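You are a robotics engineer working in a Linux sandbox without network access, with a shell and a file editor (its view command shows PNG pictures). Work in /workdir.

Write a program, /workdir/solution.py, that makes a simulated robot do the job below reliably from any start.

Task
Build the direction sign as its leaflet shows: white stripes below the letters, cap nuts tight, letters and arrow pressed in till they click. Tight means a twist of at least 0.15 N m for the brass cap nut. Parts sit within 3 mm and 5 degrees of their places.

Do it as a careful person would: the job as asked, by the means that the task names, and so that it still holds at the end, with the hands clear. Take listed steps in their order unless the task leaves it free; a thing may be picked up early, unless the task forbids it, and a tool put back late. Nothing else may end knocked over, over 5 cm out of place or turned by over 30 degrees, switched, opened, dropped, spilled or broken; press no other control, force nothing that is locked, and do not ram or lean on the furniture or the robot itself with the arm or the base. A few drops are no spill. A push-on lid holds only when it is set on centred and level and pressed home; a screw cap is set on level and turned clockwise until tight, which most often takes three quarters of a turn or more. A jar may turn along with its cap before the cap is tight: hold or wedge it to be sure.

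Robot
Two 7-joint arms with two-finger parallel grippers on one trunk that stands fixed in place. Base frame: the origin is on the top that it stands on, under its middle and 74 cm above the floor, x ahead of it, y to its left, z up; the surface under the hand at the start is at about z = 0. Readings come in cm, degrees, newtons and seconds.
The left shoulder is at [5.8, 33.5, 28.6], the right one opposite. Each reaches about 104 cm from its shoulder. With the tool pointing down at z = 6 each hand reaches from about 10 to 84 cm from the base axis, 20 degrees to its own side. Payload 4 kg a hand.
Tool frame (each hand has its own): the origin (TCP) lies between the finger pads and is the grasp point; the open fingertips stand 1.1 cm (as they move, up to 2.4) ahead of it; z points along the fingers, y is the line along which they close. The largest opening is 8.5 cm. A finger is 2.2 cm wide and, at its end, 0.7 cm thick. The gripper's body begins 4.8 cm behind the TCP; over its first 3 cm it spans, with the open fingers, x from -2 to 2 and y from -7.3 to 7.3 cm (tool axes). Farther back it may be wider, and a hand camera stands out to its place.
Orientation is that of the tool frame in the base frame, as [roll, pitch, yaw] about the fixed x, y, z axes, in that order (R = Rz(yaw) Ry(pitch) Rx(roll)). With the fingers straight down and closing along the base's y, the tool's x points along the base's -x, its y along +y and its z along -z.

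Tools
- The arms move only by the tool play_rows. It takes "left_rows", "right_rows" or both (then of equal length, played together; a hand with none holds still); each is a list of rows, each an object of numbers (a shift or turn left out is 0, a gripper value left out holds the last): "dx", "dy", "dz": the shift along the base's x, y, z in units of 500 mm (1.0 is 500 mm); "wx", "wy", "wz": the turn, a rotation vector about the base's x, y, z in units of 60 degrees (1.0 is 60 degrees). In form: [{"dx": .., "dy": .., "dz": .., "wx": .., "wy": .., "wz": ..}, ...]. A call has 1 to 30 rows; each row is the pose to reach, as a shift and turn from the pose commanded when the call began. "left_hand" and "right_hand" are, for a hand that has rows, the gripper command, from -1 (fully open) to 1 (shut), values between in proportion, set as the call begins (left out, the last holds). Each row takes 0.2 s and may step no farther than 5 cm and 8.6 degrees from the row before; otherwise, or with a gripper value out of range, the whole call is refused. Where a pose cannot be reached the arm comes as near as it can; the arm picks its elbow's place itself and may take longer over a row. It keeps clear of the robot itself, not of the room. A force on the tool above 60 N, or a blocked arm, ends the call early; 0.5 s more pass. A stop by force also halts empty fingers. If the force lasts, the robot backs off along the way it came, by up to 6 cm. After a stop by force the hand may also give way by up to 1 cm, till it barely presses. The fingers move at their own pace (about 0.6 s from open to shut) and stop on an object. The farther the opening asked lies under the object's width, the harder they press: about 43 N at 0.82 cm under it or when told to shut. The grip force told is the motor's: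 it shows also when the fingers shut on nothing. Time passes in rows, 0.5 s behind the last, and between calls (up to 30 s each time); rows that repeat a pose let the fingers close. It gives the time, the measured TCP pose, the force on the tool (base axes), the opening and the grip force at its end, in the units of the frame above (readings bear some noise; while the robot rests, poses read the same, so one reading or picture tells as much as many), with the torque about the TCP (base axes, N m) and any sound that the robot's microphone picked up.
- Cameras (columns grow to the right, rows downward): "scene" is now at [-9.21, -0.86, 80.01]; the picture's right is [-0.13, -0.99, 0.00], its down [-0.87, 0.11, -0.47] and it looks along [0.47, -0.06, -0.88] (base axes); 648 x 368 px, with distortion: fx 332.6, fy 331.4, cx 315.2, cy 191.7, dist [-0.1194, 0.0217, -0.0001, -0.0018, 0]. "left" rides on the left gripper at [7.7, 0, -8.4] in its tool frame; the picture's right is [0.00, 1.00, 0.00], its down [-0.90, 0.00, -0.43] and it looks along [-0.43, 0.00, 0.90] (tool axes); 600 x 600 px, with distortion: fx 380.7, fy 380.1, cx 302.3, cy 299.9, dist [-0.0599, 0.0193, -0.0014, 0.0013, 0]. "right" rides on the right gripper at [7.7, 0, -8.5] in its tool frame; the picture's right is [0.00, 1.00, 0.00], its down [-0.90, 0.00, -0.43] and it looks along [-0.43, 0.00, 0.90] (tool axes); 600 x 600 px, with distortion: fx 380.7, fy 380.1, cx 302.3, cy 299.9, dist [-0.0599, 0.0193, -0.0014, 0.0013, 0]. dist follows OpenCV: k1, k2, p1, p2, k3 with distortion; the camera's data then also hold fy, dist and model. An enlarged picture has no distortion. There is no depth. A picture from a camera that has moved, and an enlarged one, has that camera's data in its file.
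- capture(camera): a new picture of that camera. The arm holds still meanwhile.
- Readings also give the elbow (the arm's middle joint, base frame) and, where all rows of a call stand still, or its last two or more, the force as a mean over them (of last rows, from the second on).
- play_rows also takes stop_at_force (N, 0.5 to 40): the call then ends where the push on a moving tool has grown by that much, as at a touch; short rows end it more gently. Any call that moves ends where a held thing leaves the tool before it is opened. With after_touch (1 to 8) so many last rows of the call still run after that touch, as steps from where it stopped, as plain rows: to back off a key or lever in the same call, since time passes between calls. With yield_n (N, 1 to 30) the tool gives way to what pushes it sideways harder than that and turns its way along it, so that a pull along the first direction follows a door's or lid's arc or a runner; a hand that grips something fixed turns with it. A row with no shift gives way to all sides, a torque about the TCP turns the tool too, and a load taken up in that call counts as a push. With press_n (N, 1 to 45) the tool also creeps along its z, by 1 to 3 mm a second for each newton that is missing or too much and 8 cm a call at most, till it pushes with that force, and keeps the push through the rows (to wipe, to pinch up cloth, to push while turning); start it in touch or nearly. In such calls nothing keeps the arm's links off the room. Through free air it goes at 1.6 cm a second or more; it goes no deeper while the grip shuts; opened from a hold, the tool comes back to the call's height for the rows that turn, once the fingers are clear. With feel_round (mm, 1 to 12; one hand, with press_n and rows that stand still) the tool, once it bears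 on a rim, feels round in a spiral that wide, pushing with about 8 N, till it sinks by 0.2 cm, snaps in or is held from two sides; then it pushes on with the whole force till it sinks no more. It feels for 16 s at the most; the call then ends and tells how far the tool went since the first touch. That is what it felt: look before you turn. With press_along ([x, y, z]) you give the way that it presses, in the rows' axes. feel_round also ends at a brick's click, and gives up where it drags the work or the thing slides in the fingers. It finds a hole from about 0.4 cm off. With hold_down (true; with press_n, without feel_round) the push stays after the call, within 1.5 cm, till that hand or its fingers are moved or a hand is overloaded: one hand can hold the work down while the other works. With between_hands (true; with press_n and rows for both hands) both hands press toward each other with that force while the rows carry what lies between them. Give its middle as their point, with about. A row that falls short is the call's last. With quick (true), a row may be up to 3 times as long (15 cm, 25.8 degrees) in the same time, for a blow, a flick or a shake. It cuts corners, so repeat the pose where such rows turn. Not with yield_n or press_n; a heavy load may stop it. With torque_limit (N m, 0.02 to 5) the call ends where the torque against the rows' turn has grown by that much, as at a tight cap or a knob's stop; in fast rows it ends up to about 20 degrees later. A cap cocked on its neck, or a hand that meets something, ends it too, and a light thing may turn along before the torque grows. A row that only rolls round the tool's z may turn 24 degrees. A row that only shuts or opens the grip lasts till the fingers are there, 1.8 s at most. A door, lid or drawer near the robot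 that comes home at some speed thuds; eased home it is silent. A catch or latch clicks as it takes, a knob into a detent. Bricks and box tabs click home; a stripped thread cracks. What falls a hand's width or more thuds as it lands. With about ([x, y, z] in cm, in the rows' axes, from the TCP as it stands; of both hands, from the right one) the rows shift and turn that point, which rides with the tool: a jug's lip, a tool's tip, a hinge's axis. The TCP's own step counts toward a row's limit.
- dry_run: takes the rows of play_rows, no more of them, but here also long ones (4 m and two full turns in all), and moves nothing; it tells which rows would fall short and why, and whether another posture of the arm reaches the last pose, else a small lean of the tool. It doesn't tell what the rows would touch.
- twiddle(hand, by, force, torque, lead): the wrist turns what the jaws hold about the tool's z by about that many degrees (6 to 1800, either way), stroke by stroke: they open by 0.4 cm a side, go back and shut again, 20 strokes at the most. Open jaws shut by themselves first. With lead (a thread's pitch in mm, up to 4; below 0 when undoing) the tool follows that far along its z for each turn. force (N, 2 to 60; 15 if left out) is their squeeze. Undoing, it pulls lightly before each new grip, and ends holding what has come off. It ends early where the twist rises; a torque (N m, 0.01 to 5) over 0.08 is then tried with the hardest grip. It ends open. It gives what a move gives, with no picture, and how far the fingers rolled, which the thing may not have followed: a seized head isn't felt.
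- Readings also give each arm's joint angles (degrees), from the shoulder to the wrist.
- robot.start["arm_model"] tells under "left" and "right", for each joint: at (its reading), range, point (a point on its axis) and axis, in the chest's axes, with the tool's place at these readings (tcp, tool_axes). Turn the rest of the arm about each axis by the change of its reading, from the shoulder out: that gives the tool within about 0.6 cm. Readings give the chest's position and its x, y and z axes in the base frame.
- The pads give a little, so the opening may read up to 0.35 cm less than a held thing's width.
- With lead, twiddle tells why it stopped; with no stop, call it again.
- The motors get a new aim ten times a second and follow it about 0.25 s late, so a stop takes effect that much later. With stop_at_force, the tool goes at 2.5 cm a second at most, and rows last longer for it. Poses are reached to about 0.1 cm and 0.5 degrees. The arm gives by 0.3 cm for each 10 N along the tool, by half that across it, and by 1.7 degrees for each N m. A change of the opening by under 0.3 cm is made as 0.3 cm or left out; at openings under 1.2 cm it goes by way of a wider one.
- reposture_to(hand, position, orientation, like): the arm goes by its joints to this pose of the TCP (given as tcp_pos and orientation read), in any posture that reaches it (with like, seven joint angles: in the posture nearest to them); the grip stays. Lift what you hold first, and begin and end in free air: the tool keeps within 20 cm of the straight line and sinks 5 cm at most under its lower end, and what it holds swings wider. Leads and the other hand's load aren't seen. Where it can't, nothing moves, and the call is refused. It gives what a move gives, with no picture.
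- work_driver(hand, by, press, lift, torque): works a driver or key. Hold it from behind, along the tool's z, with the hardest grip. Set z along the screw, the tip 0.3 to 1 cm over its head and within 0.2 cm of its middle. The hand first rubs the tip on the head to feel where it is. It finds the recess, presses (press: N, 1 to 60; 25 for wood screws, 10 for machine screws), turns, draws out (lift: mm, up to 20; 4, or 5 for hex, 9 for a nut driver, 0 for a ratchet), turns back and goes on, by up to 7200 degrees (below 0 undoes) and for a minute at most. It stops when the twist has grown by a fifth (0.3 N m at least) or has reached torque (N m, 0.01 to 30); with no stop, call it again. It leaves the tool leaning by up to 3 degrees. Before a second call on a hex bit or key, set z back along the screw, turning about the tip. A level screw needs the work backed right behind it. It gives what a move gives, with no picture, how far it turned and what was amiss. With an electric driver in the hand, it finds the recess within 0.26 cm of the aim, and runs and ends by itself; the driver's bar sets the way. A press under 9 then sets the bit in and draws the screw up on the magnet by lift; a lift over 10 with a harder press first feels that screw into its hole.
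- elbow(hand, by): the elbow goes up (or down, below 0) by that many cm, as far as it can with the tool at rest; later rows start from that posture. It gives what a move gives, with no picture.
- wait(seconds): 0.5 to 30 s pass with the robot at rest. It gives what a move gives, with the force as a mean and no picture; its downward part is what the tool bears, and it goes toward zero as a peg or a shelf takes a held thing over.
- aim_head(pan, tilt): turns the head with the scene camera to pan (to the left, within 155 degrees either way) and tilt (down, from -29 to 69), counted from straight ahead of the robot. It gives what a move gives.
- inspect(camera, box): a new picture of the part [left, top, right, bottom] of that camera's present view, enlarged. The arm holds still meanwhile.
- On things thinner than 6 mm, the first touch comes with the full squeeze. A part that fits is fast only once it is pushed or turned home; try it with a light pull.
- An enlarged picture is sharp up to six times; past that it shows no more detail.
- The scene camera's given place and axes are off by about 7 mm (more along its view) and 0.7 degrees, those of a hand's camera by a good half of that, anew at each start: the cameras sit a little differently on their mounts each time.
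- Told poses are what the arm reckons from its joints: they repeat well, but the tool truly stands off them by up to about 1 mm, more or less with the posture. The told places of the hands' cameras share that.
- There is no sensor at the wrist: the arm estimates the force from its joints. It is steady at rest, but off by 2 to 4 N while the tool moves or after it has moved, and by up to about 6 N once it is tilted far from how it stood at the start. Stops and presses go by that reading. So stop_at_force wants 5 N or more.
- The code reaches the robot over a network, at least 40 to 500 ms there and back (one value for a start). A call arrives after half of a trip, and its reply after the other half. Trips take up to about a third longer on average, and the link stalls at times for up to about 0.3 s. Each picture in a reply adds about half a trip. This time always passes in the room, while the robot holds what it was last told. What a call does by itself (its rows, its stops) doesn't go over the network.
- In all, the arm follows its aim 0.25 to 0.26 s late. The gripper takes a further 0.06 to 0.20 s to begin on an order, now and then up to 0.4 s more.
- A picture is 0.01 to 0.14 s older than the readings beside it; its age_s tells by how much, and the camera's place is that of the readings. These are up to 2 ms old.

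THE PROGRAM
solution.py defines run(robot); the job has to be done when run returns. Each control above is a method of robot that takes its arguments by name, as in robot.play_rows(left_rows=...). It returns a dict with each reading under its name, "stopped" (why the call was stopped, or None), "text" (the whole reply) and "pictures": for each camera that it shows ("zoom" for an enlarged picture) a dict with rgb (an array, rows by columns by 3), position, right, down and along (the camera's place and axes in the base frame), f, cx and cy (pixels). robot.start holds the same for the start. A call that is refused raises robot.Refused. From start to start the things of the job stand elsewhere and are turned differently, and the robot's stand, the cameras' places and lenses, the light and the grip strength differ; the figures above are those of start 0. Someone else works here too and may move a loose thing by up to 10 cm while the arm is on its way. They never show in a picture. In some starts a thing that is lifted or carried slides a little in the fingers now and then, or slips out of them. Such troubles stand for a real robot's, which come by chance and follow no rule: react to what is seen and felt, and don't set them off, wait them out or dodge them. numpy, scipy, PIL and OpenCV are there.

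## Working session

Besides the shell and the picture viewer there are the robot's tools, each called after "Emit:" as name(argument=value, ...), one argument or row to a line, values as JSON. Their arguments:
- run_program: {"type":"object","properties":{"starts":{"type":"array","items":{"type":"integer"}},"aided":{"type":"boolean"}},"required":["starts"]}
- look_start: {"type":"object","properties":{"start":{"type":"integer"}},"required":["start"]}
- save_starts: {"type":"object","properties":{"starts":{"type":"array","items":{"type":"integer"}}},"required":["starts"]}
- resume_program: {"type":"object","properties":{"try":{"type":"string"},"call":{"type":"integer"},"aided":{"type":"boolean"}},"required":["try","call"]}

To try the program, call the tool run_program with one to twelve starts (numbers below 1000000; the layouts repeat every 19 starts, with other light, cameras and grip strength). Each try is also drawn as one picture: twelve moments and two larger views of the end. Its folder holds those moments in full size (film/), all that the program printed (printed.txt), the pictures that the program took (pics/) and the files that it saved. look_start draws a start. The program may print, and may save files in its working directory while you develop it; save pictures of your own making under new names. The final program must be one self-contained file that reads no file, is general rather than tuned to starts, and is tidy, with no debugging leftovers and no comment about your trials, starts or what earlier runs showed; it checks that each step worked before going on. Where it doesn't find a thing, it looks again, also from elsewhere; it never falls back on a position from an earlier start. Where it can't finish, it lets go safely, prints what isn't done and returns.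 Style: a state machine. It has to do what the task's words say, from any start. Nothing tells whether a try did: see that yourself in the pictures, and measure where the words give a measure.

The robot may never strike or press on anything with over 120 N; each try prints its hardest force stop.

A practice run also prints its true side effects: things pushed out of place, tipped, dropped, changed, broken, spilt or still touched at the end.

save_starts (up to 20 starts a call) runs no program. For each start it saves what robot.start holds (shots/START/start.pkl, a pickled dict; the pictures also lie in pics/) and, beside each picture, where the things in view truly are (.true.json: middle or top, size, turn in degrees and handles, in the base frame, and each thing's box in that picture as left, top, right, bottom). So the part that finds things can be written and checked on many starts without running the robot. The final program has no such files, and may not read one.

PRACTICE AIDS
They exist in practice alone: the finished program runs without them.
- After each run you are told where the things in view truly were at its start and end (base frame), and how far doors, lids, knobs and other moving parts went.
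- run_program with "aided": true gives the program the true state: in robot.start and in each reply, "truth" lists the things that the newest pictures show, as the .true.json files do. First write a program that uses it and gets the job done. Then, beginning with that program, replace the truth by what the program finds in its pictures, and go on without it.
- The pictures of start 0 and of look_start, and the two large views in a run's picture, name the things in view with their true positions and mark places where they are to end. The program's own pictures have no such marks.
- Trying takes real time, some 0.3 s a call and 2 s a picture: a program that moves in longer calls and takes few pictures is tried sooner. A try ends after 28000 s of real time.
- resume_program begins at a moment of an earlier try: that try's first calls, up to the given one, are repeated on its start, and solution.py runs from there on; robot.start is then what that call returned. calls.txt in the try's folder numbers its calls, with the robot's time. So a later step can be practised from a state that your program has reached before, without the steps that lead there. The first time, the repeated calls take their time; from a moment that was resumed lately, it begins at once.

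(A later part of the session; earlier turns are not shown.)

Emit:
run_program(
  starts=[96,97,99,101,103,104,107,108,110,100],
)

```text
start 96: the program ran to its end; ended at 1640 s after 842 calls; force stops 0; side effects: none; picture: runs/030_start96/film.png
truly, at the start (base frame, cm): dark sign backplate middle [29.8, -27.8, 2.2], turned -17.0 degrees; green sign slat middle [37.2, -53.0, 1.9], turned 0.0 degrees; blue sign slat middle [37.2, -62.0, 1.9], turned 0.0 degrees; standoff barrel middle [38.3, -8.3, 0.9], turned 6.0 degrees; standoff barrel middle [44.2, -7.9, 0.9], turned 16.0 degrees; standoff barrel middle [50.5, 20.6, 0.9], turned 153.0 degrees; standoff barrel middle [40.3, -12.2, 0.9], turned -9.0 degrees; brass cap nut middle [36.7, -45.6, 0.7], turned -33.0 degrees; brass cap nut middle [38.2, -69.2, 0.7], turned -158.0 degrees; white letter e middle [9.6, -7.3, 1.0], turned 0.0 degrees; white letter x middle [12.0, 17.7, 1.0], turned -84.0 degrees; white letter i middle [15.8, 1.6, 0.6], turned 35.0 degrees; white letter t middle [27.5, 20.8, 0.8], turned 39.0 degrees; white letter w middle [38.5, 24.7, 0.9], turned 91.0 degrees; white letter c middle [26.5, -6.9, 0.9], turned -132.0 degrees; white pinned arrow middle [58.5, 1.2, 1.0], turned -177.0 degrees
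truly, at the end (base frame, cm): dark sign backplate middle [33.9, -27.2, 2.2], turned -18.0 degrees; green sign slat middle [35.3, -22.9, 3.3], turned -18.0 degrees; blue sign slat middle [32.4, -31.6, 3.3], turned -18.0 degrees; brass cap nut middle [44.1, -35.3, 4.3], turned -13.0 degrees; brass cap nut middle [20.9, -27.7, 4.3], turned -143.0 degrees; brass cap nut middle [23.7, -19.2, 4.3], turned 162.0 degrees; brass cap nut middle [46.9, -26.8, 4.3], turned -93.0 degrees; white letter e middle [29.9, -21.2, 3.8], turned -18.0 degrees; white letter x middle [34.0, -22.5, 3.8], turned 162.0 degrees; white letter i middle [37.2, -23.6, 3.8], turned -18.0 degrees; white letter t middle [40.4, -24.6, 3.8], turned -18.0 degrees; white letter w middle [27.5, -29.9, 3.8], turned -18.0 degrees; white letter c middle [32.5, -31.6, 3.8], turned -18.0 degrees; white pinned arrow middle [37.9, -33.4, 3.8], turned -19.0 degrees
The sign is built.

start 97: the program ran to its end; ended at 1570 s after 805 calls; force stops 0; side effects: none; picture: runs/030_start97/film.png
truly, at the start (base frame, cm): dark sign backplate middle [31.7, -8.5, 2.2], turned -89.0 degrees; green sign slat middle [37.2, -38.0, 1.9], turned 0.0 degrees; blue sign slat middle [37.2, -47.0, 1.9], turned 0.0 degrees; standoff barrel middle [44.9, 11.0, 0.9], turned 56.0 degrees; standoff barrel middle [11.6, 3.8, 0.9], turned -41.0 degrees; standoff barrel middle [17.9, 2.4, 0.9], turned 74.0 degrees; standoff barrel middle [11.0, 8.9, 0.9], turned -98.0 degrees; brass cap nut middle [10.2, -11.1, 0.7], turned -139.0 degrees; brass cap nut middle [16.5, -11.6, 0.7], turned 106.0 degrees; brass cap nut middle [28.0, -56.3, 0.7], turned 41.0 degrees; brass cap nut middle [43.4, -29.9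, 0.7], turned 165.0 degrees; white letter e middle [46.3, 1.1, 1.0], turned -7.0 degrees; white letter x middle [34.6, 41.1, 1.0], turned -86.0 degrees; white letter i middle [49.0, 40.4, 0.6], turned 52.0 degrees; white letter t middle [20.3, 21.3, 0.8], turned -57.0 degrees; white letter w middle [59.7, 23.8, 0.9], turned 61.0 degrees
truly, at the end (base frame, cm): dark sign backplate middle [31.8, -8.6, 2.2], turned -89.0 degrees; green sign slat middle [36.3, -8.4, 3.3], turned -89.0 degrees; blue sign slat middle [27.3, -8.6, 3.3], turned -89.0 degrees; brass cap nut middle [27.5, -20.8, 4.3], turned -125.0 degrees; brass cap nut middle [27.0, 3.6, 4.3], turned 118.0 degrees; brass cap nut middle [36.0, 3.7, 4.3], turned -69.0 degrees; brass cap nut middle [36.5, -20.7, 4.3], turned 149.0 degrees; white letter e middle [36.2, -2.8, 3.8], turned -89.0 degrees; white letter x middle [36.2, -7.1, 3.8], turned -89.0 degrees; white letter i middle [36.3, -10.5, 3.8], turned -89.0 degrees; white letter t middle [36.4, -13.8, 3.8], turned -89.0 degrees; white letter w middle [27.2, -3.4, 3.8], turned -89.0 degrees; white letter c middle [27.3, -8.7, 3.8], turned -89.0 degrees; white pinned arrow middle [27.4, -14.4, 3.8], turned -89.0 degrees
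The sign is built.

start 99: the program ran to its end; ended at 1990 s after 1010 calls; force stops 0; side effects: none; picture: runs/030_start99/film.png
truly, at the start (base frame, cm): dark sign backplate middle [32.1, -7.0, 2.2], turned -91.0 degrees; green sign slat middle [27.2, -38.0, 1.9], turned 0.0 degrees; blue sign slat middle [27.2, -47.0, 1.9], turned 0.0 degrees; standoff barrel middle [13.1, -17.8, 0.9], turned -14.0 degrees; standoff barrel middle [14.2, 33.7, 0.9], turned 76.0 degrees; standoff barrel middle [6.4, 7.6, 0.9], turned 89.0 degrees; standoff barrel middle [43.9, 23.0, 0.9], turned -134.0 degrees; brass cap nut middle [14.6, -27.3, 0.7], turned 118.0 degrees; brass cap nut middle [24.6, -32.8, 0.7], turned 9.0 degrees; brass cap nut middle [35.8, -30.4, 0.7], turned -57.0 degrees; white letter e middle [17.9, -2.0, 1.0], turned -82.0 degrees; white letter x middle [1.8, 13.5, 1.0], turned -86.0 degrees; white letter i middle [46.5, 28.0, 0.6], turned -111.0 degrees; white letter t middle [12.4, 4.0, 0.8], turned -86.0 degrees; white letter w middle [16.1, 12.9, 1.2], turned -49.0 degrees; white letter c middle [9.4, -10.5, 0.9], turned 25.0 degrees
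truly, at the end (base frame, cm): dark sign backplate middle [32.2, -6.9, 2.2], turned -91.0 degrees; green sign slat middle [36.7, -6.9, 3.3], turned -90.0 degrees; blue sign slat middle [27.7, -6.8, 3.3], turned -91.0 degrees; brass cap nut middle [27.8, 5.4, 4.3], turned 72.0 degrees; brass cap nut middle [36.8, 5.3, 4.3], turned 139.0 degrees; brass cap nut middle [36.5, -19.1, 4.3], turned 29.0 degrees; brass cap nut middle [27.5, -19.0, 4.3], turned -100.0 degrees; white letter e middle [36.7, -1.3, 3.8], turned -90.0 degrees; white letter x middle [36.7, -5.6, 3.8], turned -90.0 degrees; white letter i middle [36.7, -9.0, 3.8], turned -90.0 degrees; white letter t middle [36.7, -12.3, 3.8], turned -90.0 degrees; white letter w middle [27.8, -1.6, 3.8], turned -91.0 degrees; white letter c middle [27.7, -6.9, 3.8], turned -90.0 degrees; white pinned arrow middle [27.7, -12.6, 3.8], turned -90.0 degrees
The sign is built.

start 101: the program ran to its end; ended at 1486 s after 833 calls; force stops 0; side effects: none; picture: runs/030_start101/film.png
truly, at the start (base frame, cm): dark sign backplate middle [21.8, -14.0, 2.2], turned 96.0 degrees; green sign slat middle [37.2, -43.0, 1.9], turned 0.0 degrees; blue sign slat middle [37.2, -52.0, 1.9], turned 0.0 degrees; standoff barrel middle [34.9, 5.8, 0.9], turned -40.0 degrees; standoff barrel middle [44.4, -7.4, 0.9], turned 165.0 degrees; standoff barrel middle [53.8, 20.3, 0.9], turned 45.0 degrees; standoff barrel middle [39.8, 8.0, 0.9], turned 2.0 degrees; brass cap nut middle [37.6, -17.0, 0.7], turned 6.0 degrees; brass cap nut middle [35.8, -4.1, 0.7], turned 4.0 degrees; brass cap nut middle [5.0, -21.9, 0.7], turned -145.0 degrees; brass cap nut middle [44.7, -21.4, 0.7], turned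 -179.0 degrees; white letter e middle [18.2, 20.3, 1.0], turned 160.0 degrees; white letter x middle [15.9, 6.6, 1.0], turned -21.0 degrees; white letter i middle [43.9, 31.4, 0.6], turned -86.0 degrees; white letter t middle [9.2, 20.0, 0.8], turned 174.0 degrees; white letter w middle [32.2, 33.3, 0.9], turned -118.0 degrees
truly, at the end (base frame, cm): dark sign backplate middle [21.9, -14.0, 2.2], turned 96.0 degrees; green sign slat middle [26.4, -13.5, 3.3], turned -85.0 degrees; blue sign slat middle [17.4, -14.5, 3.3], turned -84.0 degrees; brass cap nut middle [27.6, -25.7, 4.3], turned -9.0 degrees; brass cap nut middle [16.2, -2.3, 4.3], turned -15.0 degrees; brass cap nut middle [25.2, -1.4, 4.3], turned -98.0 degrees; brass cap nut middle [18.6, -26.6, 4.3], turned 146.0 degrees; white letter e middle [25.8, -7.9, 3.8], turned -85.0 degrees; white letter x middle [26.3, -12.2, 3.8], turned -85.0 degrees; white letter i middle [26.6, -15.6, 3.8], turned 96.0 degrees; white letter t middle [26.9, -18.9, 3.8], turned -85.0 degrees; white letter w middle [16.9, -9.3, 3.8], turned -84.0 degrees; white letter c middle [17.4, -14.6, 3.8], turned -84.0 degrees; white pinned arrow middle [18.0, -20.3, 3.8], turned -85.0 degrees
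The sign is built.

start 103: the program ran to its end; ended at 1603 s after 757 calls; force stops 0; side effects: none; picture: runs/030_start103/film.png
truly, at the start (base frame, cm): dark sign backplate middle [32.9, -13.5, 2.2], turned -92.0 degrees; green sign slat middle [37.2, -43.0, 1.9], turned 0.0 degrees; blue sign slat middle [37.2, -52.0, 1.9], turned 0.0 degrees; standoff barrel middle [19.1, 18.2, 0.9], turned 171.0 degrees; standoff barrel middle [50.2, -6.1, 0.9], turned 2.0 degrees; standoff barrel middle [48.3, 33.1, 0.9], turned 80.0 degrees; standoff barrel middle [31.6, 34.5, 0.9], turned 157.0 degrees; brass cap nut middle [22.3, -33.1, 0.7], turned -52.0 degrees; brass cap nut middle [46.3, -10.1, 0.7], turned -127.0 degrees; brass cap nut middle [36.8, -37.8, 0.7], turned 45.0 degrees; brass cap nut middle [16.4, -22.2, 0.7], turned 2.0 degrees; white letter e middle [22.0, 35.3, 1.0], turned -147.0 degrees; white letter x middle [47.7, -0.1, 1.0], turned 5.0 degrees; white letter i middle [42.4, 6.6, 0.6], turned -147.0 degrees; white letter t middle [18.7, 3.4, 0.8], turned -54.0 degrees; white letter w middle [39.7, 29.2, 1.3], turned 167.0 degrees
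truly, at the end (base frame, cm): dark sign backplate middle [32.9, -13.5, 2.2], turned -92.0 degrees; green sign slat middle [37.4, -13.6, 3.3], turned -92.0 degrees; blue sign slat middle [28.4, -13.2, 3.3], turned -92.0 degrees; brass cap nut middle [37.0, -25.8, 4.3], turned -64.0 degrees; brass cap nut middle [28.9, -1.1, 4.3], turned -112.0 degrees; brass cap nut middle [37.8, -1.4, 4.3], turned 31.0 degrees; brass cap nut middle [28.0, -25.5, 4.3], turned -12.0 degrees; white letter e middle [37.6, -8.0, 3.8], turned -92.0 degrees; white letter x middle [37.5, -12.3, 3.8], turned -92.0 degrees; white letter i middle [37.4, -15.7, 3.8], turned 88.0 degrees; white letter t middle [37.2, -19.0, 3.8], turned -92.0 degrees; white letter w middle [28.6, -8.0, 3.8], turned -92.0 degrees; white letter c middle [28.4, -13.3, 3.8], turned -92.0 degrees; white pinned arrow middle [28.2, -19.0, 3.8], turned -92.0 degrees
The sign is built.

start 104: the program ran to its end; ended at 3350 s after 1199 calls; force stops 0; side effects: none; picture: runs/030_start104/film.png
truly, at the start (base frame, cm): dark sign backplate middle [34.2, -13.6, 2.2], turned -92.0 degrees; green sign slat middle [37.2, -43.0, 1.9], turned 0.0 degrees; blue sign slat middle [37.2, -52.0, 1.9], turned 0.0 degrees; standoff barrel middle [47.9, -9.1, 0.9], turned -25.0 degrees; standoff barrel middle [6.0, 14.5, 0.9], turned -158.0 degrees; standoff barrel middle [36.5, 32.1, 0.9], turned 18.0 degrees; standoff barrel middle [20.2, 18.9, 0.9], turned 29.0 degrees; brass cap nut middle [25.3, -32.2, 0.7], turned 14.0 degrees; brass cap nut middle [12.0, -20.8, 0.7], turned 144.0 degrees; brass cap nut middle [43.4, -57.1, 0.7], turned 176.0 degrees; brass cap nut middle [12.9, -9.2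, 0.7], turned 135.0 degrees; white letter e middle [24.7, 29.8, 0.9], turned 65.0 degrees; white letter x middle [20.6, 7.7, 1.0], turned -64.0 degrees; white letter i middle [56.1, 30.1, 0.6], turned 82.0 degrees; white letter t middle [19.9, -3.7, 0.8], turned 140.0 degrees; white letter w middle [13.0, 3.6, 0.9], turned 83.0 degrees
truly, at the end (base frame, cm): dark sign backplate middle [34.2, -13.6, 2.2], turned -92.0 degrees; green sign slat middle [37.2, -43.0, 1.9], turned 0.0 degrees; blue sign slat middle [37.2, -52.0, 1.9], turned 0.0 degrees; standoff barrel middle [29.5, -25.6, 2.1], turned -36.0 degrees; standoff barrel middle [30.2, -1.3, 2.1], turned -159.0 degrees; standoff barrel middle [52.5, -1.8, 0.9], turned -64.0 degrees; standoff barrel middle [39.1, -1.5, 2.1], turned -32.0 degrees; brass cap nut middle [25.3, -32.2, 0.7], turned 14.0 degrees; brass cap nut middle [12.0, -20.8, 0.7], turned 144.0 degrees; brass cap nut middle [43.4, -57.1, 0.7], turned 176.0 degrees; brass cap nut middle [12.9, -9.2, 0.7], turned 135.0 degrees; white letter e middle [24.7, 29.8, 0.9], turned 65.0 degrees; white letter x middle [20.6, 7.7, 1.0], turned -64.0 degrees; white letter i middle [56.1, 30.1, 0.6], turned 82.0 degrees; white letter t middle [19.9, -3.7, 0.8], turned 140.0 degrees; white letter w middle [13.0, 3.6, 0.9], turned 83.0 degrees
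Not done: 1 barrel not built in; 1 green not built in; 1 blue not built in; 4 nut not built in; 1 I not built in; 1 E not built in; 1 X not built in; 1 T not built in; 1 W not built in; 1 C not built in; 1 arrow not built in. The last trouble: no barrel was found.

start 107: the program ran to its end; ended at 1660 s after 846 calls; force stops 0; side effects: none; picture: runs/030_start107/film.png
truly, at the start (base frame, cm): dark sign backplate middle [22.4, -0.3, 2.2], turned -3.0 degrees; green sign slat middle [32.2, -33.0, 1.9], turned 0.0 degrees; blue sign slat middle [32.2, -42.0, 1.9], turned 0.0 degrees; standoff barrel middle [56.7, 20.9, 0.9], turned 137.0 degrees; standoff barrel middle [21.1, 42.7, 0.9], turned -38.0 degrees; standoff barrel middle [32.6, -15.4, 0.9], turned 81.0 degrees; standoff barrel middle [49.0, 23.4, 0.9], turned 63.0 degrees; brass cap nut middle [27.5, -25.5, 0.7], turned 28.0 degrees; brass cap nut middle [36.5, -26.3, 0.7], turned -102.0 degrees; brass cap nut middle [37.2, -15.3, 0.7], turned 153.0 degrees; brass cap nut middle [22.9, -19.8, 0.7], turned 164.0 degrees; white letter e middle [34.1, 46.1, 1.0], turned 16.0 degrees; white letter x middle [35.8, 38.8, 1.0], turned 96.0 degrees; white letter i middle [50.8, 29.7, 0.6], turned 38.0 degrees; white letter t middle [17.1, 35.8, 0.8], turned 12.0 degrees; white letter w middle [45.3, 40.0, 0.9], turned -159.0 degrees
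truly, at the end (base frame, cm): dark sign backplate middle [26.3, 1.5, 2.2], turned -4.0 degrees; green sign slat middle [26.5, 5.9, 3.3], turned -4.0 degrees; blue sign slat middle [25.9, -3.0, 3.3], turned -3.0 degrees; brass cap nut middle [14.4, 6.8, 4.3], turned -42.0 degrees; brass cap nut middle [13.8, -2.2, 4.3], turned -98.0 degrees; brass cap nut middle [38.1, -3.8, 4.3], turned 139.0 degrees; brass cap nut middle [38.7, 5.2, 4.3], turned -150.0 degrees; white letter e middle [20.9, 6.3, 3.8], turned -4.0 degrees; white letter x middle [25.2, 6.0, 3.8], turned -4.0 degrees; white letter i middle [28.6, 5.8, 3.8], turned -3.0 degrees; white letter t middle [31.9, 5.6, 3.8], turned -4.0 degrees; white letter w middle [20.7, -2.7, 3.8], turned -4.0 degrees; white letter c middle [26.0, -3.0, 3.8], turned -3.0 degrees; white pinned arrow middle [31.7, -3.4, 3.8], turned -3.0 degrees
The sign is built.

start 108: the program ran to its end; ended at 1643 s after 831 calls; force stops 0; side effects: none; picture: runs/030_start108/film.png
truly, at the start (base frame, cm): dark sign backplate middle [31.2, -2.2, 2.2], turned -84.0 degrees; green sign slat middle [37.2, -33.0, 1.9], turned 0.0 degrees; blue sign slat middle [37.2, -42.0, 1.9], turned 0.0 degrees; standoff barrel middle [44.6, 14.6, 0.9], turned 1.0 degrees; standoff barrel middle [46.8, 10.5, 0.9], turned -135.0 degrees; standoff barrel middle [53.3, 42.0, 0.9], turned 150.0 degrees; standoff barrel middle [5.9, 20.5, 0.9], turned 11.0 degrees; brass cap nut middle [9.6, -22.5, 0.7], turned 140.0 degrees; brass cap nut middle [46.3, -4.5, 0.7], turned 42.0 degrees; brass cap nut middle [11.7, -13.4, 0.7], turned 25.0 degrees; brass cap nut middle [38.0, -24.2, 0.7], turned -98.0 degrees;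 white letter e middle [41.7, 19.1, 1.0], turned 98.0 degrees; white letter x middle [21.1, 37.2, 1.0], turned 130.0 degrees; white letter i middle [40.1, 43.6, 0.6], turned -170.0 degrees; white letter t middle [16.7, 23.4, 0.8], turned 84.0 degrees; white letter w middle [24.1, 45.0, 0.9], turned 133.0 degrees
truly, at the end (base frame, cm): dark sign backplate middle [31.1, -2.3, 2.2], turned -84.0 degrees; green sign slat middle [35.5, -1.8, 3.3], turned -84.0 degrees; blue sign slat middle [26.7, -2.8, 3.3], turned -84.0 degrees; brass cap nut middle [25.2, 9.4, 4.3], turned -136.0 degrees; brass cap nut middle [34.2, 10.4, 4.3], turned 55.0 degrees; brass cap nut middle [28.0, -14.9, 4.3], turned 41.0 degrees; brass cap nut middle [36.9, -13.9, 4.3], turned -111.0 degrees; white letter e middle [34.9, 3.8, 3.8], turned -84.0 degrees; white letter x middle [35.4, -0.5, 3.8], turned -84.0 degrees; white letter i middle [35.8, -3.9, 3.8], turned 96.0 degrees; white letter t middle [36.2, -7.2, 3.8], turned -84.0 degrees; white letter w middle [26.1, 2.3, 3.8], turned -84.0 degrees; white letter c middle [26.7, -2.9, 3.8], turned -84.0 degrees; white pinned arrow middle [27.3, -8.6, 3.8], turned -84.0 degrees
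The sign is built.

start 110: the program ran to its end; ended at 1563 s after 866 calls; force stops 0; side effects: none; picture: runs/030_start110/film.png
truly, at the start (base frame, cm): dark sign backplate middle [34.9, -26.5, 2.2], turned -98.0 degrees; green sign slat middle [37.2, -53.0, 1.9], turned 0.0 degrees; blue sign slat middle [37.2, -62.0, 1.9], turned 0.0 degrees; standoff barrel middle [20.5, -32.4, 0.9], turned -112.0 degrees; standoff barrel middle [16.0, -29.9, 0.9], turned 59.0 degrees; standoff barrel middle [33.1, 22.0, 0.9], turned 15.0 degrees; standoff barrel middle [15.1, -24.7, 0.9], turned 89.0 degrees; brass cap nut middle [45.9, -71.2, 0.7], turned -121.0 degrees; brass cap nut middle [19.7, -15.6, 0.7], turned -154.0 degrees; white letter e middle [26.3, 25.3, 1.0], turned -83.0 degrees; white letter x middle [52.0, 16.5, 1.1], turned 173.0 degrees; white letter i middle [20.2, 9.4, 0.6], turned -47.0 degrees; white letter t middle [50.4, 4.0, 1.6], turned 151.0 degrees; white letter w middle [10.9, -2.5, 0.9], turned 67.0 degrees; white letter c middle [46.2, 23.7, 0.9], turned 118.0 degrees; white pinned arrow middle [19.2, -8.9, 1.0], turned 67.0 degrees
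truly, at the end (base frame, cm): dark sign backplate middle [36.8, -22.2, 2.2], turned -97.0 degrees; green sign slat middle [41.3, -22.8, 3.3], turned -97.0 degrees; blue sign slat middle [32.4, -21.6, 3.3], turned -97.0 degrees; brass cap nut middle [39.8, -34.9, 4.3], turned -76.0 degrees; brass cap nut middle [30.8, -33.8, 4.3], turned -116.0 degrees; brass cap nut middle [33.9, -9.6, 4.3], turned -138.0 degrees; brass cap nut middle [42.8, -10.7, 4.3], turned -148.0 degrees; white letter e middle [42.0, -17.2, 3.8], turned -98.0 degrees; white letter x middle [41.5, -21.5, 3.8], turned 83.0 degrees; white letter i middle [41.1, -24.9, 3.8], turned -96.0 degrees; white letter t middle [40.7, -28.2, 3.8], turned -97.0 degrees; white letter w middle [33.1, -16.4, 3.8], turned -97.0 degrees; white letter c middle [32.4, -21.7, 3.8], turned -97.0 degrees; white pinned arrow middle [31.7, -27.4, 3.8], turned -97.0 degrees
The sign is built.

start 100: the program ran to its end; ended at 1507 s after 789 calls; force stops 0; side effects: none; picture: runs/030_start100/film.png
truly, at the start (base frame, cm): dark sign backplate middle [34.9, -18.4, 2.2], turned 93.0 degrees; green sign slat middle [37.2, -43.0, 1.9], turned 0.0 degrees; blue sign slat middle [37.2, -52.0, 1.9], turned 0.0 degrees; standoff barrel middle [19.2, -17.1, 0.9], turned -96.0 degrees; standoff barrel middle [17.0, 4.4, 0.9], turned 144.0 degrees; standoff barrel middle [61.2, 20.0, 0.9], turned -177.0 degrees; standoff barrel middle [48.8, -11.3, 0.9], turned 179.0 degrees; brass cap nut middle [19.6, -28.0, 0.7], turned 96.0 degrees; brass cap nut middle [48.8, 0.5, 0.7], turned -136.0 degrees; brass cap nut middle [14.0, -12.7, 0.7], turned -163.0 degrees; brass cap nut middle [30.3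, -59.6, 0.7], turned -107.0 degrees; white letter e middle [15.9, 11.6, 1.0], turned 4.0 degrees; white letter x middle [9.4, 15.4, 1.0], turned 110.0 degrees; white letter i middle [7.9, 9.2, 0.6], turned 15.0 degrees; white letter t middle [39.6, 2.7, 0.8], turned -81.0 degrees; white letter w middle [53.9, 26.2, 0.9], turned -51.0 degrees
truly, at the end (base frame, cm): dark sign backplate middle [34.9, -18.4, 2.2], turned 93.0 degrees; green sign slat middle [39.4, -18.1, 3.3], turned -87.0 degrees; blue sign slat middle [30.5, -18.5, 3.3], turned -87.0 degrees; brass cap nut middle [31.1, -30.8, 4.3], turned 109.0 degrees; brass cap nut middle [38.8, -6.0, 4.3], turned -152.0 degrees; brass cap nut middle [29.8, -6.4, 4.3], turned -150.0 degrees; brass cap nut middle [40.0, -30.3, 4.3], turned -32.0 degrees; white letter e middle [39.2, -12.5, 3.8], turned -87.0 degrees; white letter x middle [39.4, -16.8, 3.8], turned 93.0 degrees; white letter i middle [39.5, -20.2, 3.8], turned -88.0 degrees; white letter t middle [39.7, -23.5, 3.8], turned -88.0 degrees; white letter w middle [30.2, -13.3, 3.8], turned -87.0 degrees; white letter c middle [30.5, -18.6, 3.8], turned -87.0 degrees; white pinned arrow middle [30.7, -24.3, 3.8], turned -87.0 degrees
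The sign is built.
```

```bash
cd /workdir && cmp solution.py final_030.py && echo same; cat runs/030_start104/printed.txt | head; awk '{print $1,$2,$4}' runs/030_start104/calls.txt | sed -n 95,260p | tr '\n' ';' | cut -c1-4000
```

```text
same
Not done: 1 barrel not built in; 1 green not built in; 1 blue not built in; 4 nut not built in; 1 I not built in; 1 E not built in; 1 X not built in; 1 T not built in; 1 W not built in; 1 C not built in; 1 arrow not built in. The last trouble: no barrel was found.
95 245.3 play_rows;96 250.7 play_rows;97 251.9 play_rows;98 252.2 inspect;99 254.9 play_rows;100 256.7 play_rows;101 258.2 play_rows;102 259.8 play_rows;103 262.3 play_rows;104 263.9 play_rows;105 265.1 play_rows;106 266.7 play_rows;107 266.9 inspect;108 269.3 play_rows;109 269.6 inspect;110 277.6 reposture_to;111 278.8 play_rows;112 279.1 inspect;113 283.9 play_rows;114 284.1 inspect;115 286.8 play_rows;116 288.5 play_rows;117 289.9 play_rows;118 291.3 play_rows;119 292.7 play_rows;120 293.8 play_rows;121 295.6 play_rows;122 295.9 capture;123 298.1 play_rows;124 299.2 play_rows;125 299.4 inspect;126 301.1 play_rows;127 301.4 inspect;128 311.7 reposture_to;129 312.9 play_rows;130 313.2 inspect;131 318.9 play_rows;132 320.1 play_rows;133 320.3 inspect;134 327.5 play_rows;135 329.0 play_rows;136 330.2 play_rows;137 330.4 inspect;138 333.0 play_rows;139 333.2 inspect;140 345.1 play_rows;141 345.5 capture;142 346.2 capture;143 347.5 capture;144 347.9 inspect;145 348.3 inspect;146 348.7 inspect;147 349.1 inspect;148 349.5 inspect;149 349.9 inspect;150 350.3 inspect;151 350.7 inspect;152 351.1 inspect;153 376.4 reposture_to;154 377.5 play_rows;155 377.8 inspect;156 384.7 play_rows;157 385.1 inspect;158 387.6 play_rows;159 389.4 play_rows;160 390.6 play_rows;161 392.0 play_rows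;162 394.3 play_rows;163 395.5 play_rows;164 395.7 inspect;165 396.9 capture;166 398.3 play_rows;167 399.5 play_rows;168 399.8 inspect;169 400.2 capture;170 401.7 play_rows;171 406.2 play_rows;172 407.7 play_rows;173 409.1 play_rows;174 409.4 inspect;175 411.6 play_rows;176 415.4 play_rows;177 416.6 play_rows;178 416.9 inspect;179 420.0 play_rows;180 420.3 inspect;181 422.8 play_rows;182 424.6 play_rows;183 425.9 play_rows;184 427.3 play_rows;185 430.0 play_rows;186 431.2 play_rows;187 431.4 inspect;188 432.6 capture;189 434.3 play_rows;190 435.5 play_rows;191 435.8 inspect;192 436.2 capture;193 437.8 play_rows;194 438.9 play_rows;195 443.3 play_rows;196 444.7 play_rows;197 446.1 play_rows;198 446.4 inspect;199 448.6 play_rows;200 452.7 play_rows;201 457.6 play_rows;202 458.8 play_rows;203 459.0 inspect;204 461.4 play_rows;205 461.6 inspect;206 464.8 play_rows;207 465.9 play_rows;208 466.2 inspect;209 469.4 play_rows;210 469.6 inspect;211 472.2 play_rows;212 472.4 inspect;213 483.3 play_rows;214 496.0 reposture_to;215 497.2 play_rows;216 497.5 inspect;217 500.3 play_rows;218 502.1 play_rows;219 503.4 play_rows;220 504.8 play_rows;221 506.8 play_rows;222 508.0 play_rows;223 508.2 inspect;224 509.5 capture;225 511.0 play_rows;226 512.1 play_rows;227 512.4 inspect;228 512.8 capture;229 514.5 play_rows;230 518.9 play_rows;231 520.2 play_rows;232 521.6 play_rows;233 521.9 inspect;234 523.5 play_rows;235 526.7 reposture_to;236 529.5 reposture_to;237 533.5 reposture_to;238 534.8 play_rows;239 535.0 capture;240 542.9 reposture_to;241 544.1 play_rows;242 544.4 capture;243 550.4 play_rows;244 551.7 play_rows;245 553.6 play_rows;246 553.9 capture;247 558.7 reposture_to;248 560.0 play_rows;249 560.2 capture;250 569.2 play_rows;251 570.4 play_rows;252 570.6 capture;253 580.9 reposture_to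;254 587.9 play_rows;255 589.0 play_rows;256 590.2 play_rows;257 590.5 capture;258 599.8 play_rows;259 601.0 play_rows;260 601.2 capture;
```

View /workdir/runs/030_start104/film.png

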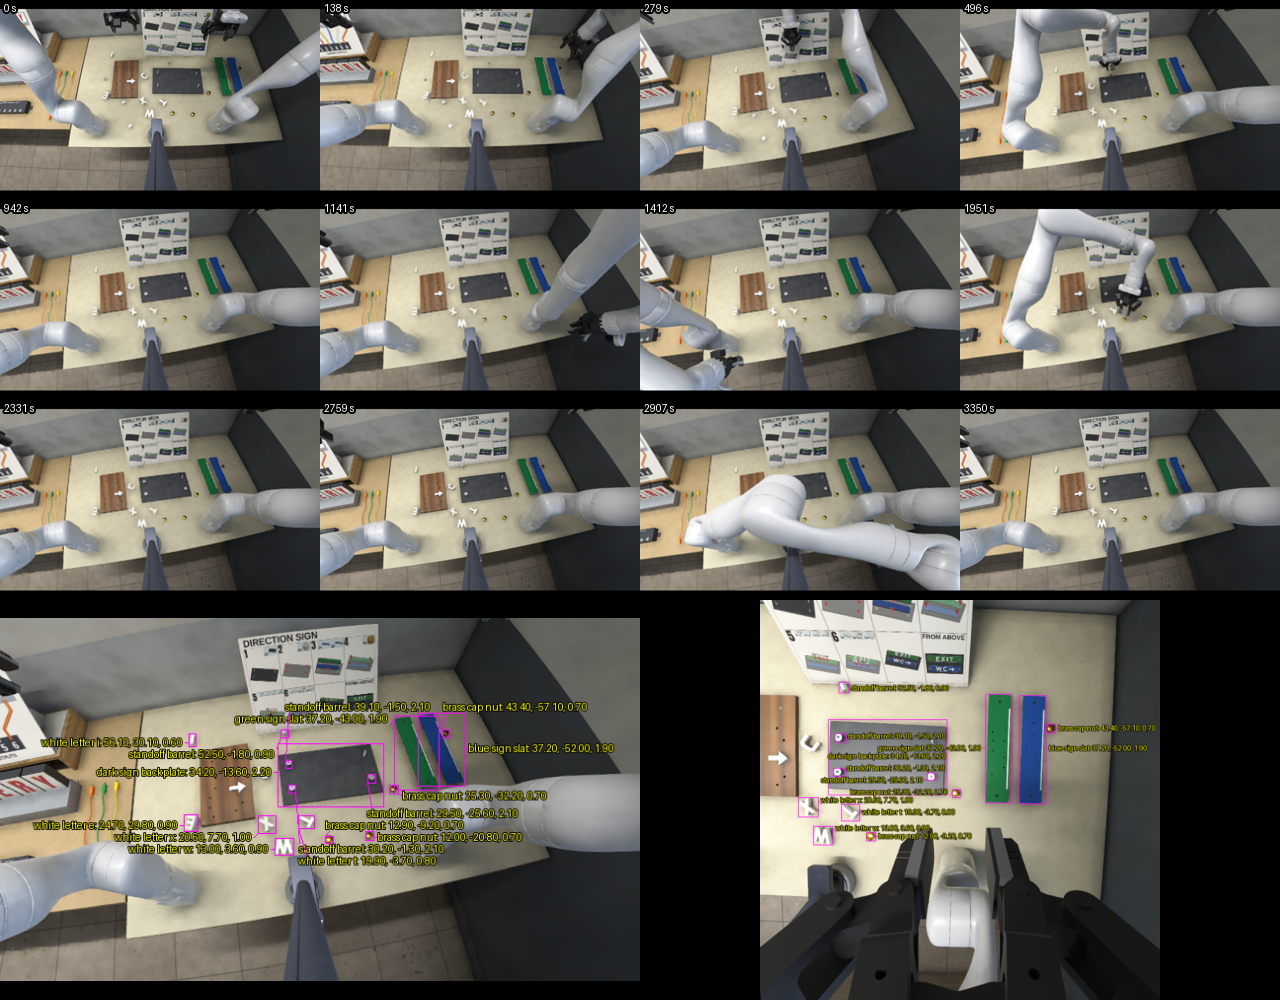

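```bash
cd /workdir && ls runs/030_start104 | head; cat dev/rt.py | head -60; cat src/00_debug.py
```

```text
calls.txt
film
film.png
pics
printed.txt
solution.py
from t import *
import sol, glob, os
class Run:
    def __init__(s,name):
        s.dir='/workdir/runs/'+name
        s.calls=[l.split() for l in open(s.dir+'/calls.txt')]
        pc=[int(c[0]) for c in s.calls if c[-1] in('capture','inspect')]
        fs=[f for f in sorted(glob.glob(s.dir+'/pics/*.png'),key=lambda f:int(os.path.basename(f).split('_')[0])) if not os.path.basename(f).startswith('000')]
        s.replies={}
        if os.path.exists(s.dir+'/replies.pkl'):
            with open(s.dir+'/replies.pkl','rb') as f:
                while True:
                    try: c,n,k,r=pickle.load(f); s.replies[c]=(n,k,r)
                    except EOFError: break
            pc=[c for c,(n,k,r) in s.replies.items() if n in('capture','inspect')]
            fs=fs[-len(pc):]
        s.files=dict(zip(pc,fs))
        s.states=sorted(int(os.path.basename(f)[1:5]) for f in glob.glob(s.dir+'/s*.pkz'))
    def job(s,call):
        c=max(x for x in s.states if x<=call)
        job,name,_=debug_load(f'{s.dir}/s{c:04d}.pkz',Replay(s,c)); job.state=name; job.call=c
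        if s.dir.split('/')[-1]<'020' and job.bench.fixtures: job.bench.fixtures[0].frame=shift(0.5)@job.bench.fixtures[0].frame
        if s.dir.split('/')[-1]<'023' and job.bench.fixtures: job.eyes.set_board(job.bench.fixtures[0].frame)
        return job
    def data(s,call):
        f=s.files[call]
        if s.replies: d=dict(next(iter(s.replies[call][2]['pictures'].values())))
        else: d=json.load(open(f[:-4]+'.json'))
        d['rgb']=cv2.imread(f)[:,:,::-1]; return d
    def reading(s,call):
        return next(s.replies[c][2] for c in range(call,0,-1) if 'clock' in s.replies.get(c,(0,0,{}))[2] and 'left_tcp_pos' in s.replies[c][2])
    def pic(s,job,call,cam=None):
        b=job.body
        if s.replies: cam=s.replies[call][1]['camera']; b.reading=s.reading(call)
        p=Picture(b.cameras[cam],s.data(call))
        if cam in HANDS: p.levers=b.arms[cam].levers(b.posture(cam)); b.tools[cam]=b.arm_error(cam)@p.told@inverse(p.camera.mount)
        return b.covered(p)
class Replay:
    class Refused(Exception): pass
    def __init__(s,run,call): s.run,s.at=run,call
    def __getattr__(s,name):
        def g(**k):
            s.at+=1; n,k0,r=s.run.replies[s.at]; assert n==name,(s.at,n,name); sol.DEBUG_STATE['calls']=s.at
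            if n in('capture','inspect'): r=dict(r,pictures={next(iter(r['pictures'])):s.run.data(s.at)})
            return r
        return g

import pickle, time, os
np.set_printoptions(precision=3, suppress=True, linewidth=200, legacy="1.25")
DEBUG_LEVEL = 1
DEBUG_STATE = {"calls": 0, "clock": 0.0, "file": None, "t0": time.time(), "truth": None}
def DEBUG(*a, level=1):
    f = DEBUG_STATE["file"]
    if f is None:
        if level <= DEBUG_LEVEL: print(*a)
    else:
        print(f"{'  ' * (level - 1)}[{DEBUG_STATE['calls']} {DEBUG_STATE['clock']:.0f}s]", *a, file=f, flush=True)
def DEBUG_PIC(name, picture, items=(), cover=()):
    if DEBUG_STATE["file"] is None: return
    im = picture.rgb.copy()
    for sh, T in items:
        e = Edges(picture, sh, T, 0.03, cover); s = e.match(T)[2]
        for (u, v), w in zip(e.pixels, s): cv2.circle(im, (int(u * 16), int(v * 16)), 20, (0, 200, 0) if w > .5 else (255, 0, 0), -1, cv2.LINE_AA, 4)
    cv2.imwrite(f"d{DEBUG_STATE['calls']:04d}_{name}.jpg", im[:, :, ::-1])
class DebugRobot:
    def __init__(self, robot):
        self.real, self.start, self.Refused = robot, robot.start, robot.Refused
        DEBUG_STATE["file"] = open("log.txt", "w"); DEBUG_STATE["truth"] = robot.start.get("truth")
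    def __getattr__(self, name):
        f = getattr(self.real, name)
        def g(**k):
            DEBUG_STATE["calls"] += 1
            r = f(**k)
            with open("replies.pkl", "ab") as out:
                pickle.dump((DEBUG_STATE["calls"], name, k, {a: ({n: {x: y for x, y in p.items() if x != "rgb"} for n, p in b.items()} if a == "pictures" else b) for a, b in r.items()}), out)
            DEBUG_STATE["clock"] = r.get("clock", DEBUG_STATE["clock"]); DEBUG_STATE["truth"] = r.get("truth", DEBUG_STATE["truth"])
            if name not in ("capture", "inspect") and any(not l.startswith(("left_", "right_", "chest", "head", "clock", "truth", "left joints", "right joints", "stops so far")) for l in r["text"].split("\n") if l): DEBUG("   >", name, [l.replace("the force on the tool changed by as much as was asked; the commanded pose now lies on the row's line, as far along as the tool got", "touch") for l in r["text"].split("\n") if not l.startswith(("left_", "right_", "chest", "head", "clock", "truth", "left joints", "right joints"))])
            return r
        return g
DEBUG_RESUME = None      # (run folder, call)
DEBUG_STOP = None        # function(job, state) -> True to end the run
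class DebugEnd(BaseException): pass
def debug_ids():
    ids = {("shape", k): v for k, v in SHAPES.items()}
    ids.update({("pinch", k, i): p for k, ps in PINCHES.items() for i, p in enumerate(ps)})
    return ids
def debug_dump(obj, path):
    back = {id(v): k for k, v in debug_ids().items()}
    class P(pickle.Pickler):
        def persistent_id(self, o): return ("robot",) if isinstance(o, DebugRobot) else back.get(id(o))
        def reducer_override(self, o):
            if isinstance(o, Picture): o.smoothed = {}
            return NotImplemented
    import gzip
    with gzip.open(path, "wb", 1) as f: P(f).dump(obj)
def debug_load(path, robot=None):
    ids = debug_ids(); ids[("robot",)] = robot
    class U(pickle.Unpickler):
        def persistent_load(self, k): return ids[tuple(k)]
        def find_class(self, m, n): return globals()[n] if n in globals() and not m.startswith(("numpy", "builtins", "copy", "scipy")) else super().find_class(m, n)
    import gzip
    with gzip.open(path, "rb") as f: return U(f).load()
def DEBUG_STEP(job, state):
    DEBUG("==", state.__name__, job.part.kind if job.part else "", job.hand, f"cpu {time.process_time():.0f}")
    if DEBUG_STATE["file"] is not None:
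        import sys
        sys.modules.setdefault(Job.__module__, type(sys)(Job.__module__)).__dict__.update({k: v for k, v in globals().items() if isinstance(v, type)})
        debug_dump((job, state.__name__, DEBUG_STATE["calls"]), f"s{DEBUG_STATE['calls']:04d}.pkz")
    if DEBUG_STOP and DEBUG_STOP(job, state): raise DebugEnd()
def DEBUG_RUN(robot, job):
    import traceback
    try:
        if DEBUG_RESUME:
            job, name, DEBUG_STATE["calls"] = debug_load(f"/workdir/runs/{DEBUG_RESUME[0]}/s{DEBUG_RESUME[1]:04d}.pkz", robot)
            job.body.tools = {h: tool_pose(job.body.reading, h) for h in HANDS}
            if not hasattr(job.body, "aims"): job.body.aims = dict(job.body.tools)
            job.run(getattr(job, DEBUG_RESUME[2] if len(DEBUG_RESUME) > 2 else name))
        else:
            job.run(job.set_up)
    except DebugEnd: pass
    except Exception:
        DEBUG(traceback.format_exc()); print("CRASH", traceback.format_exc()[-300:])
    print("end at call", DEBUG_STATE["calls"], "clock", DEBUG_STATE["clock"], "cpu", round(time.process_time()), "MB", __import__("resource").getrusage(0).ru_maxrss // 1024)
Camera.offsets = np.zeros(7); Picture.levers = np.zeros((7, 4, 4))
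Part.studied = False
```

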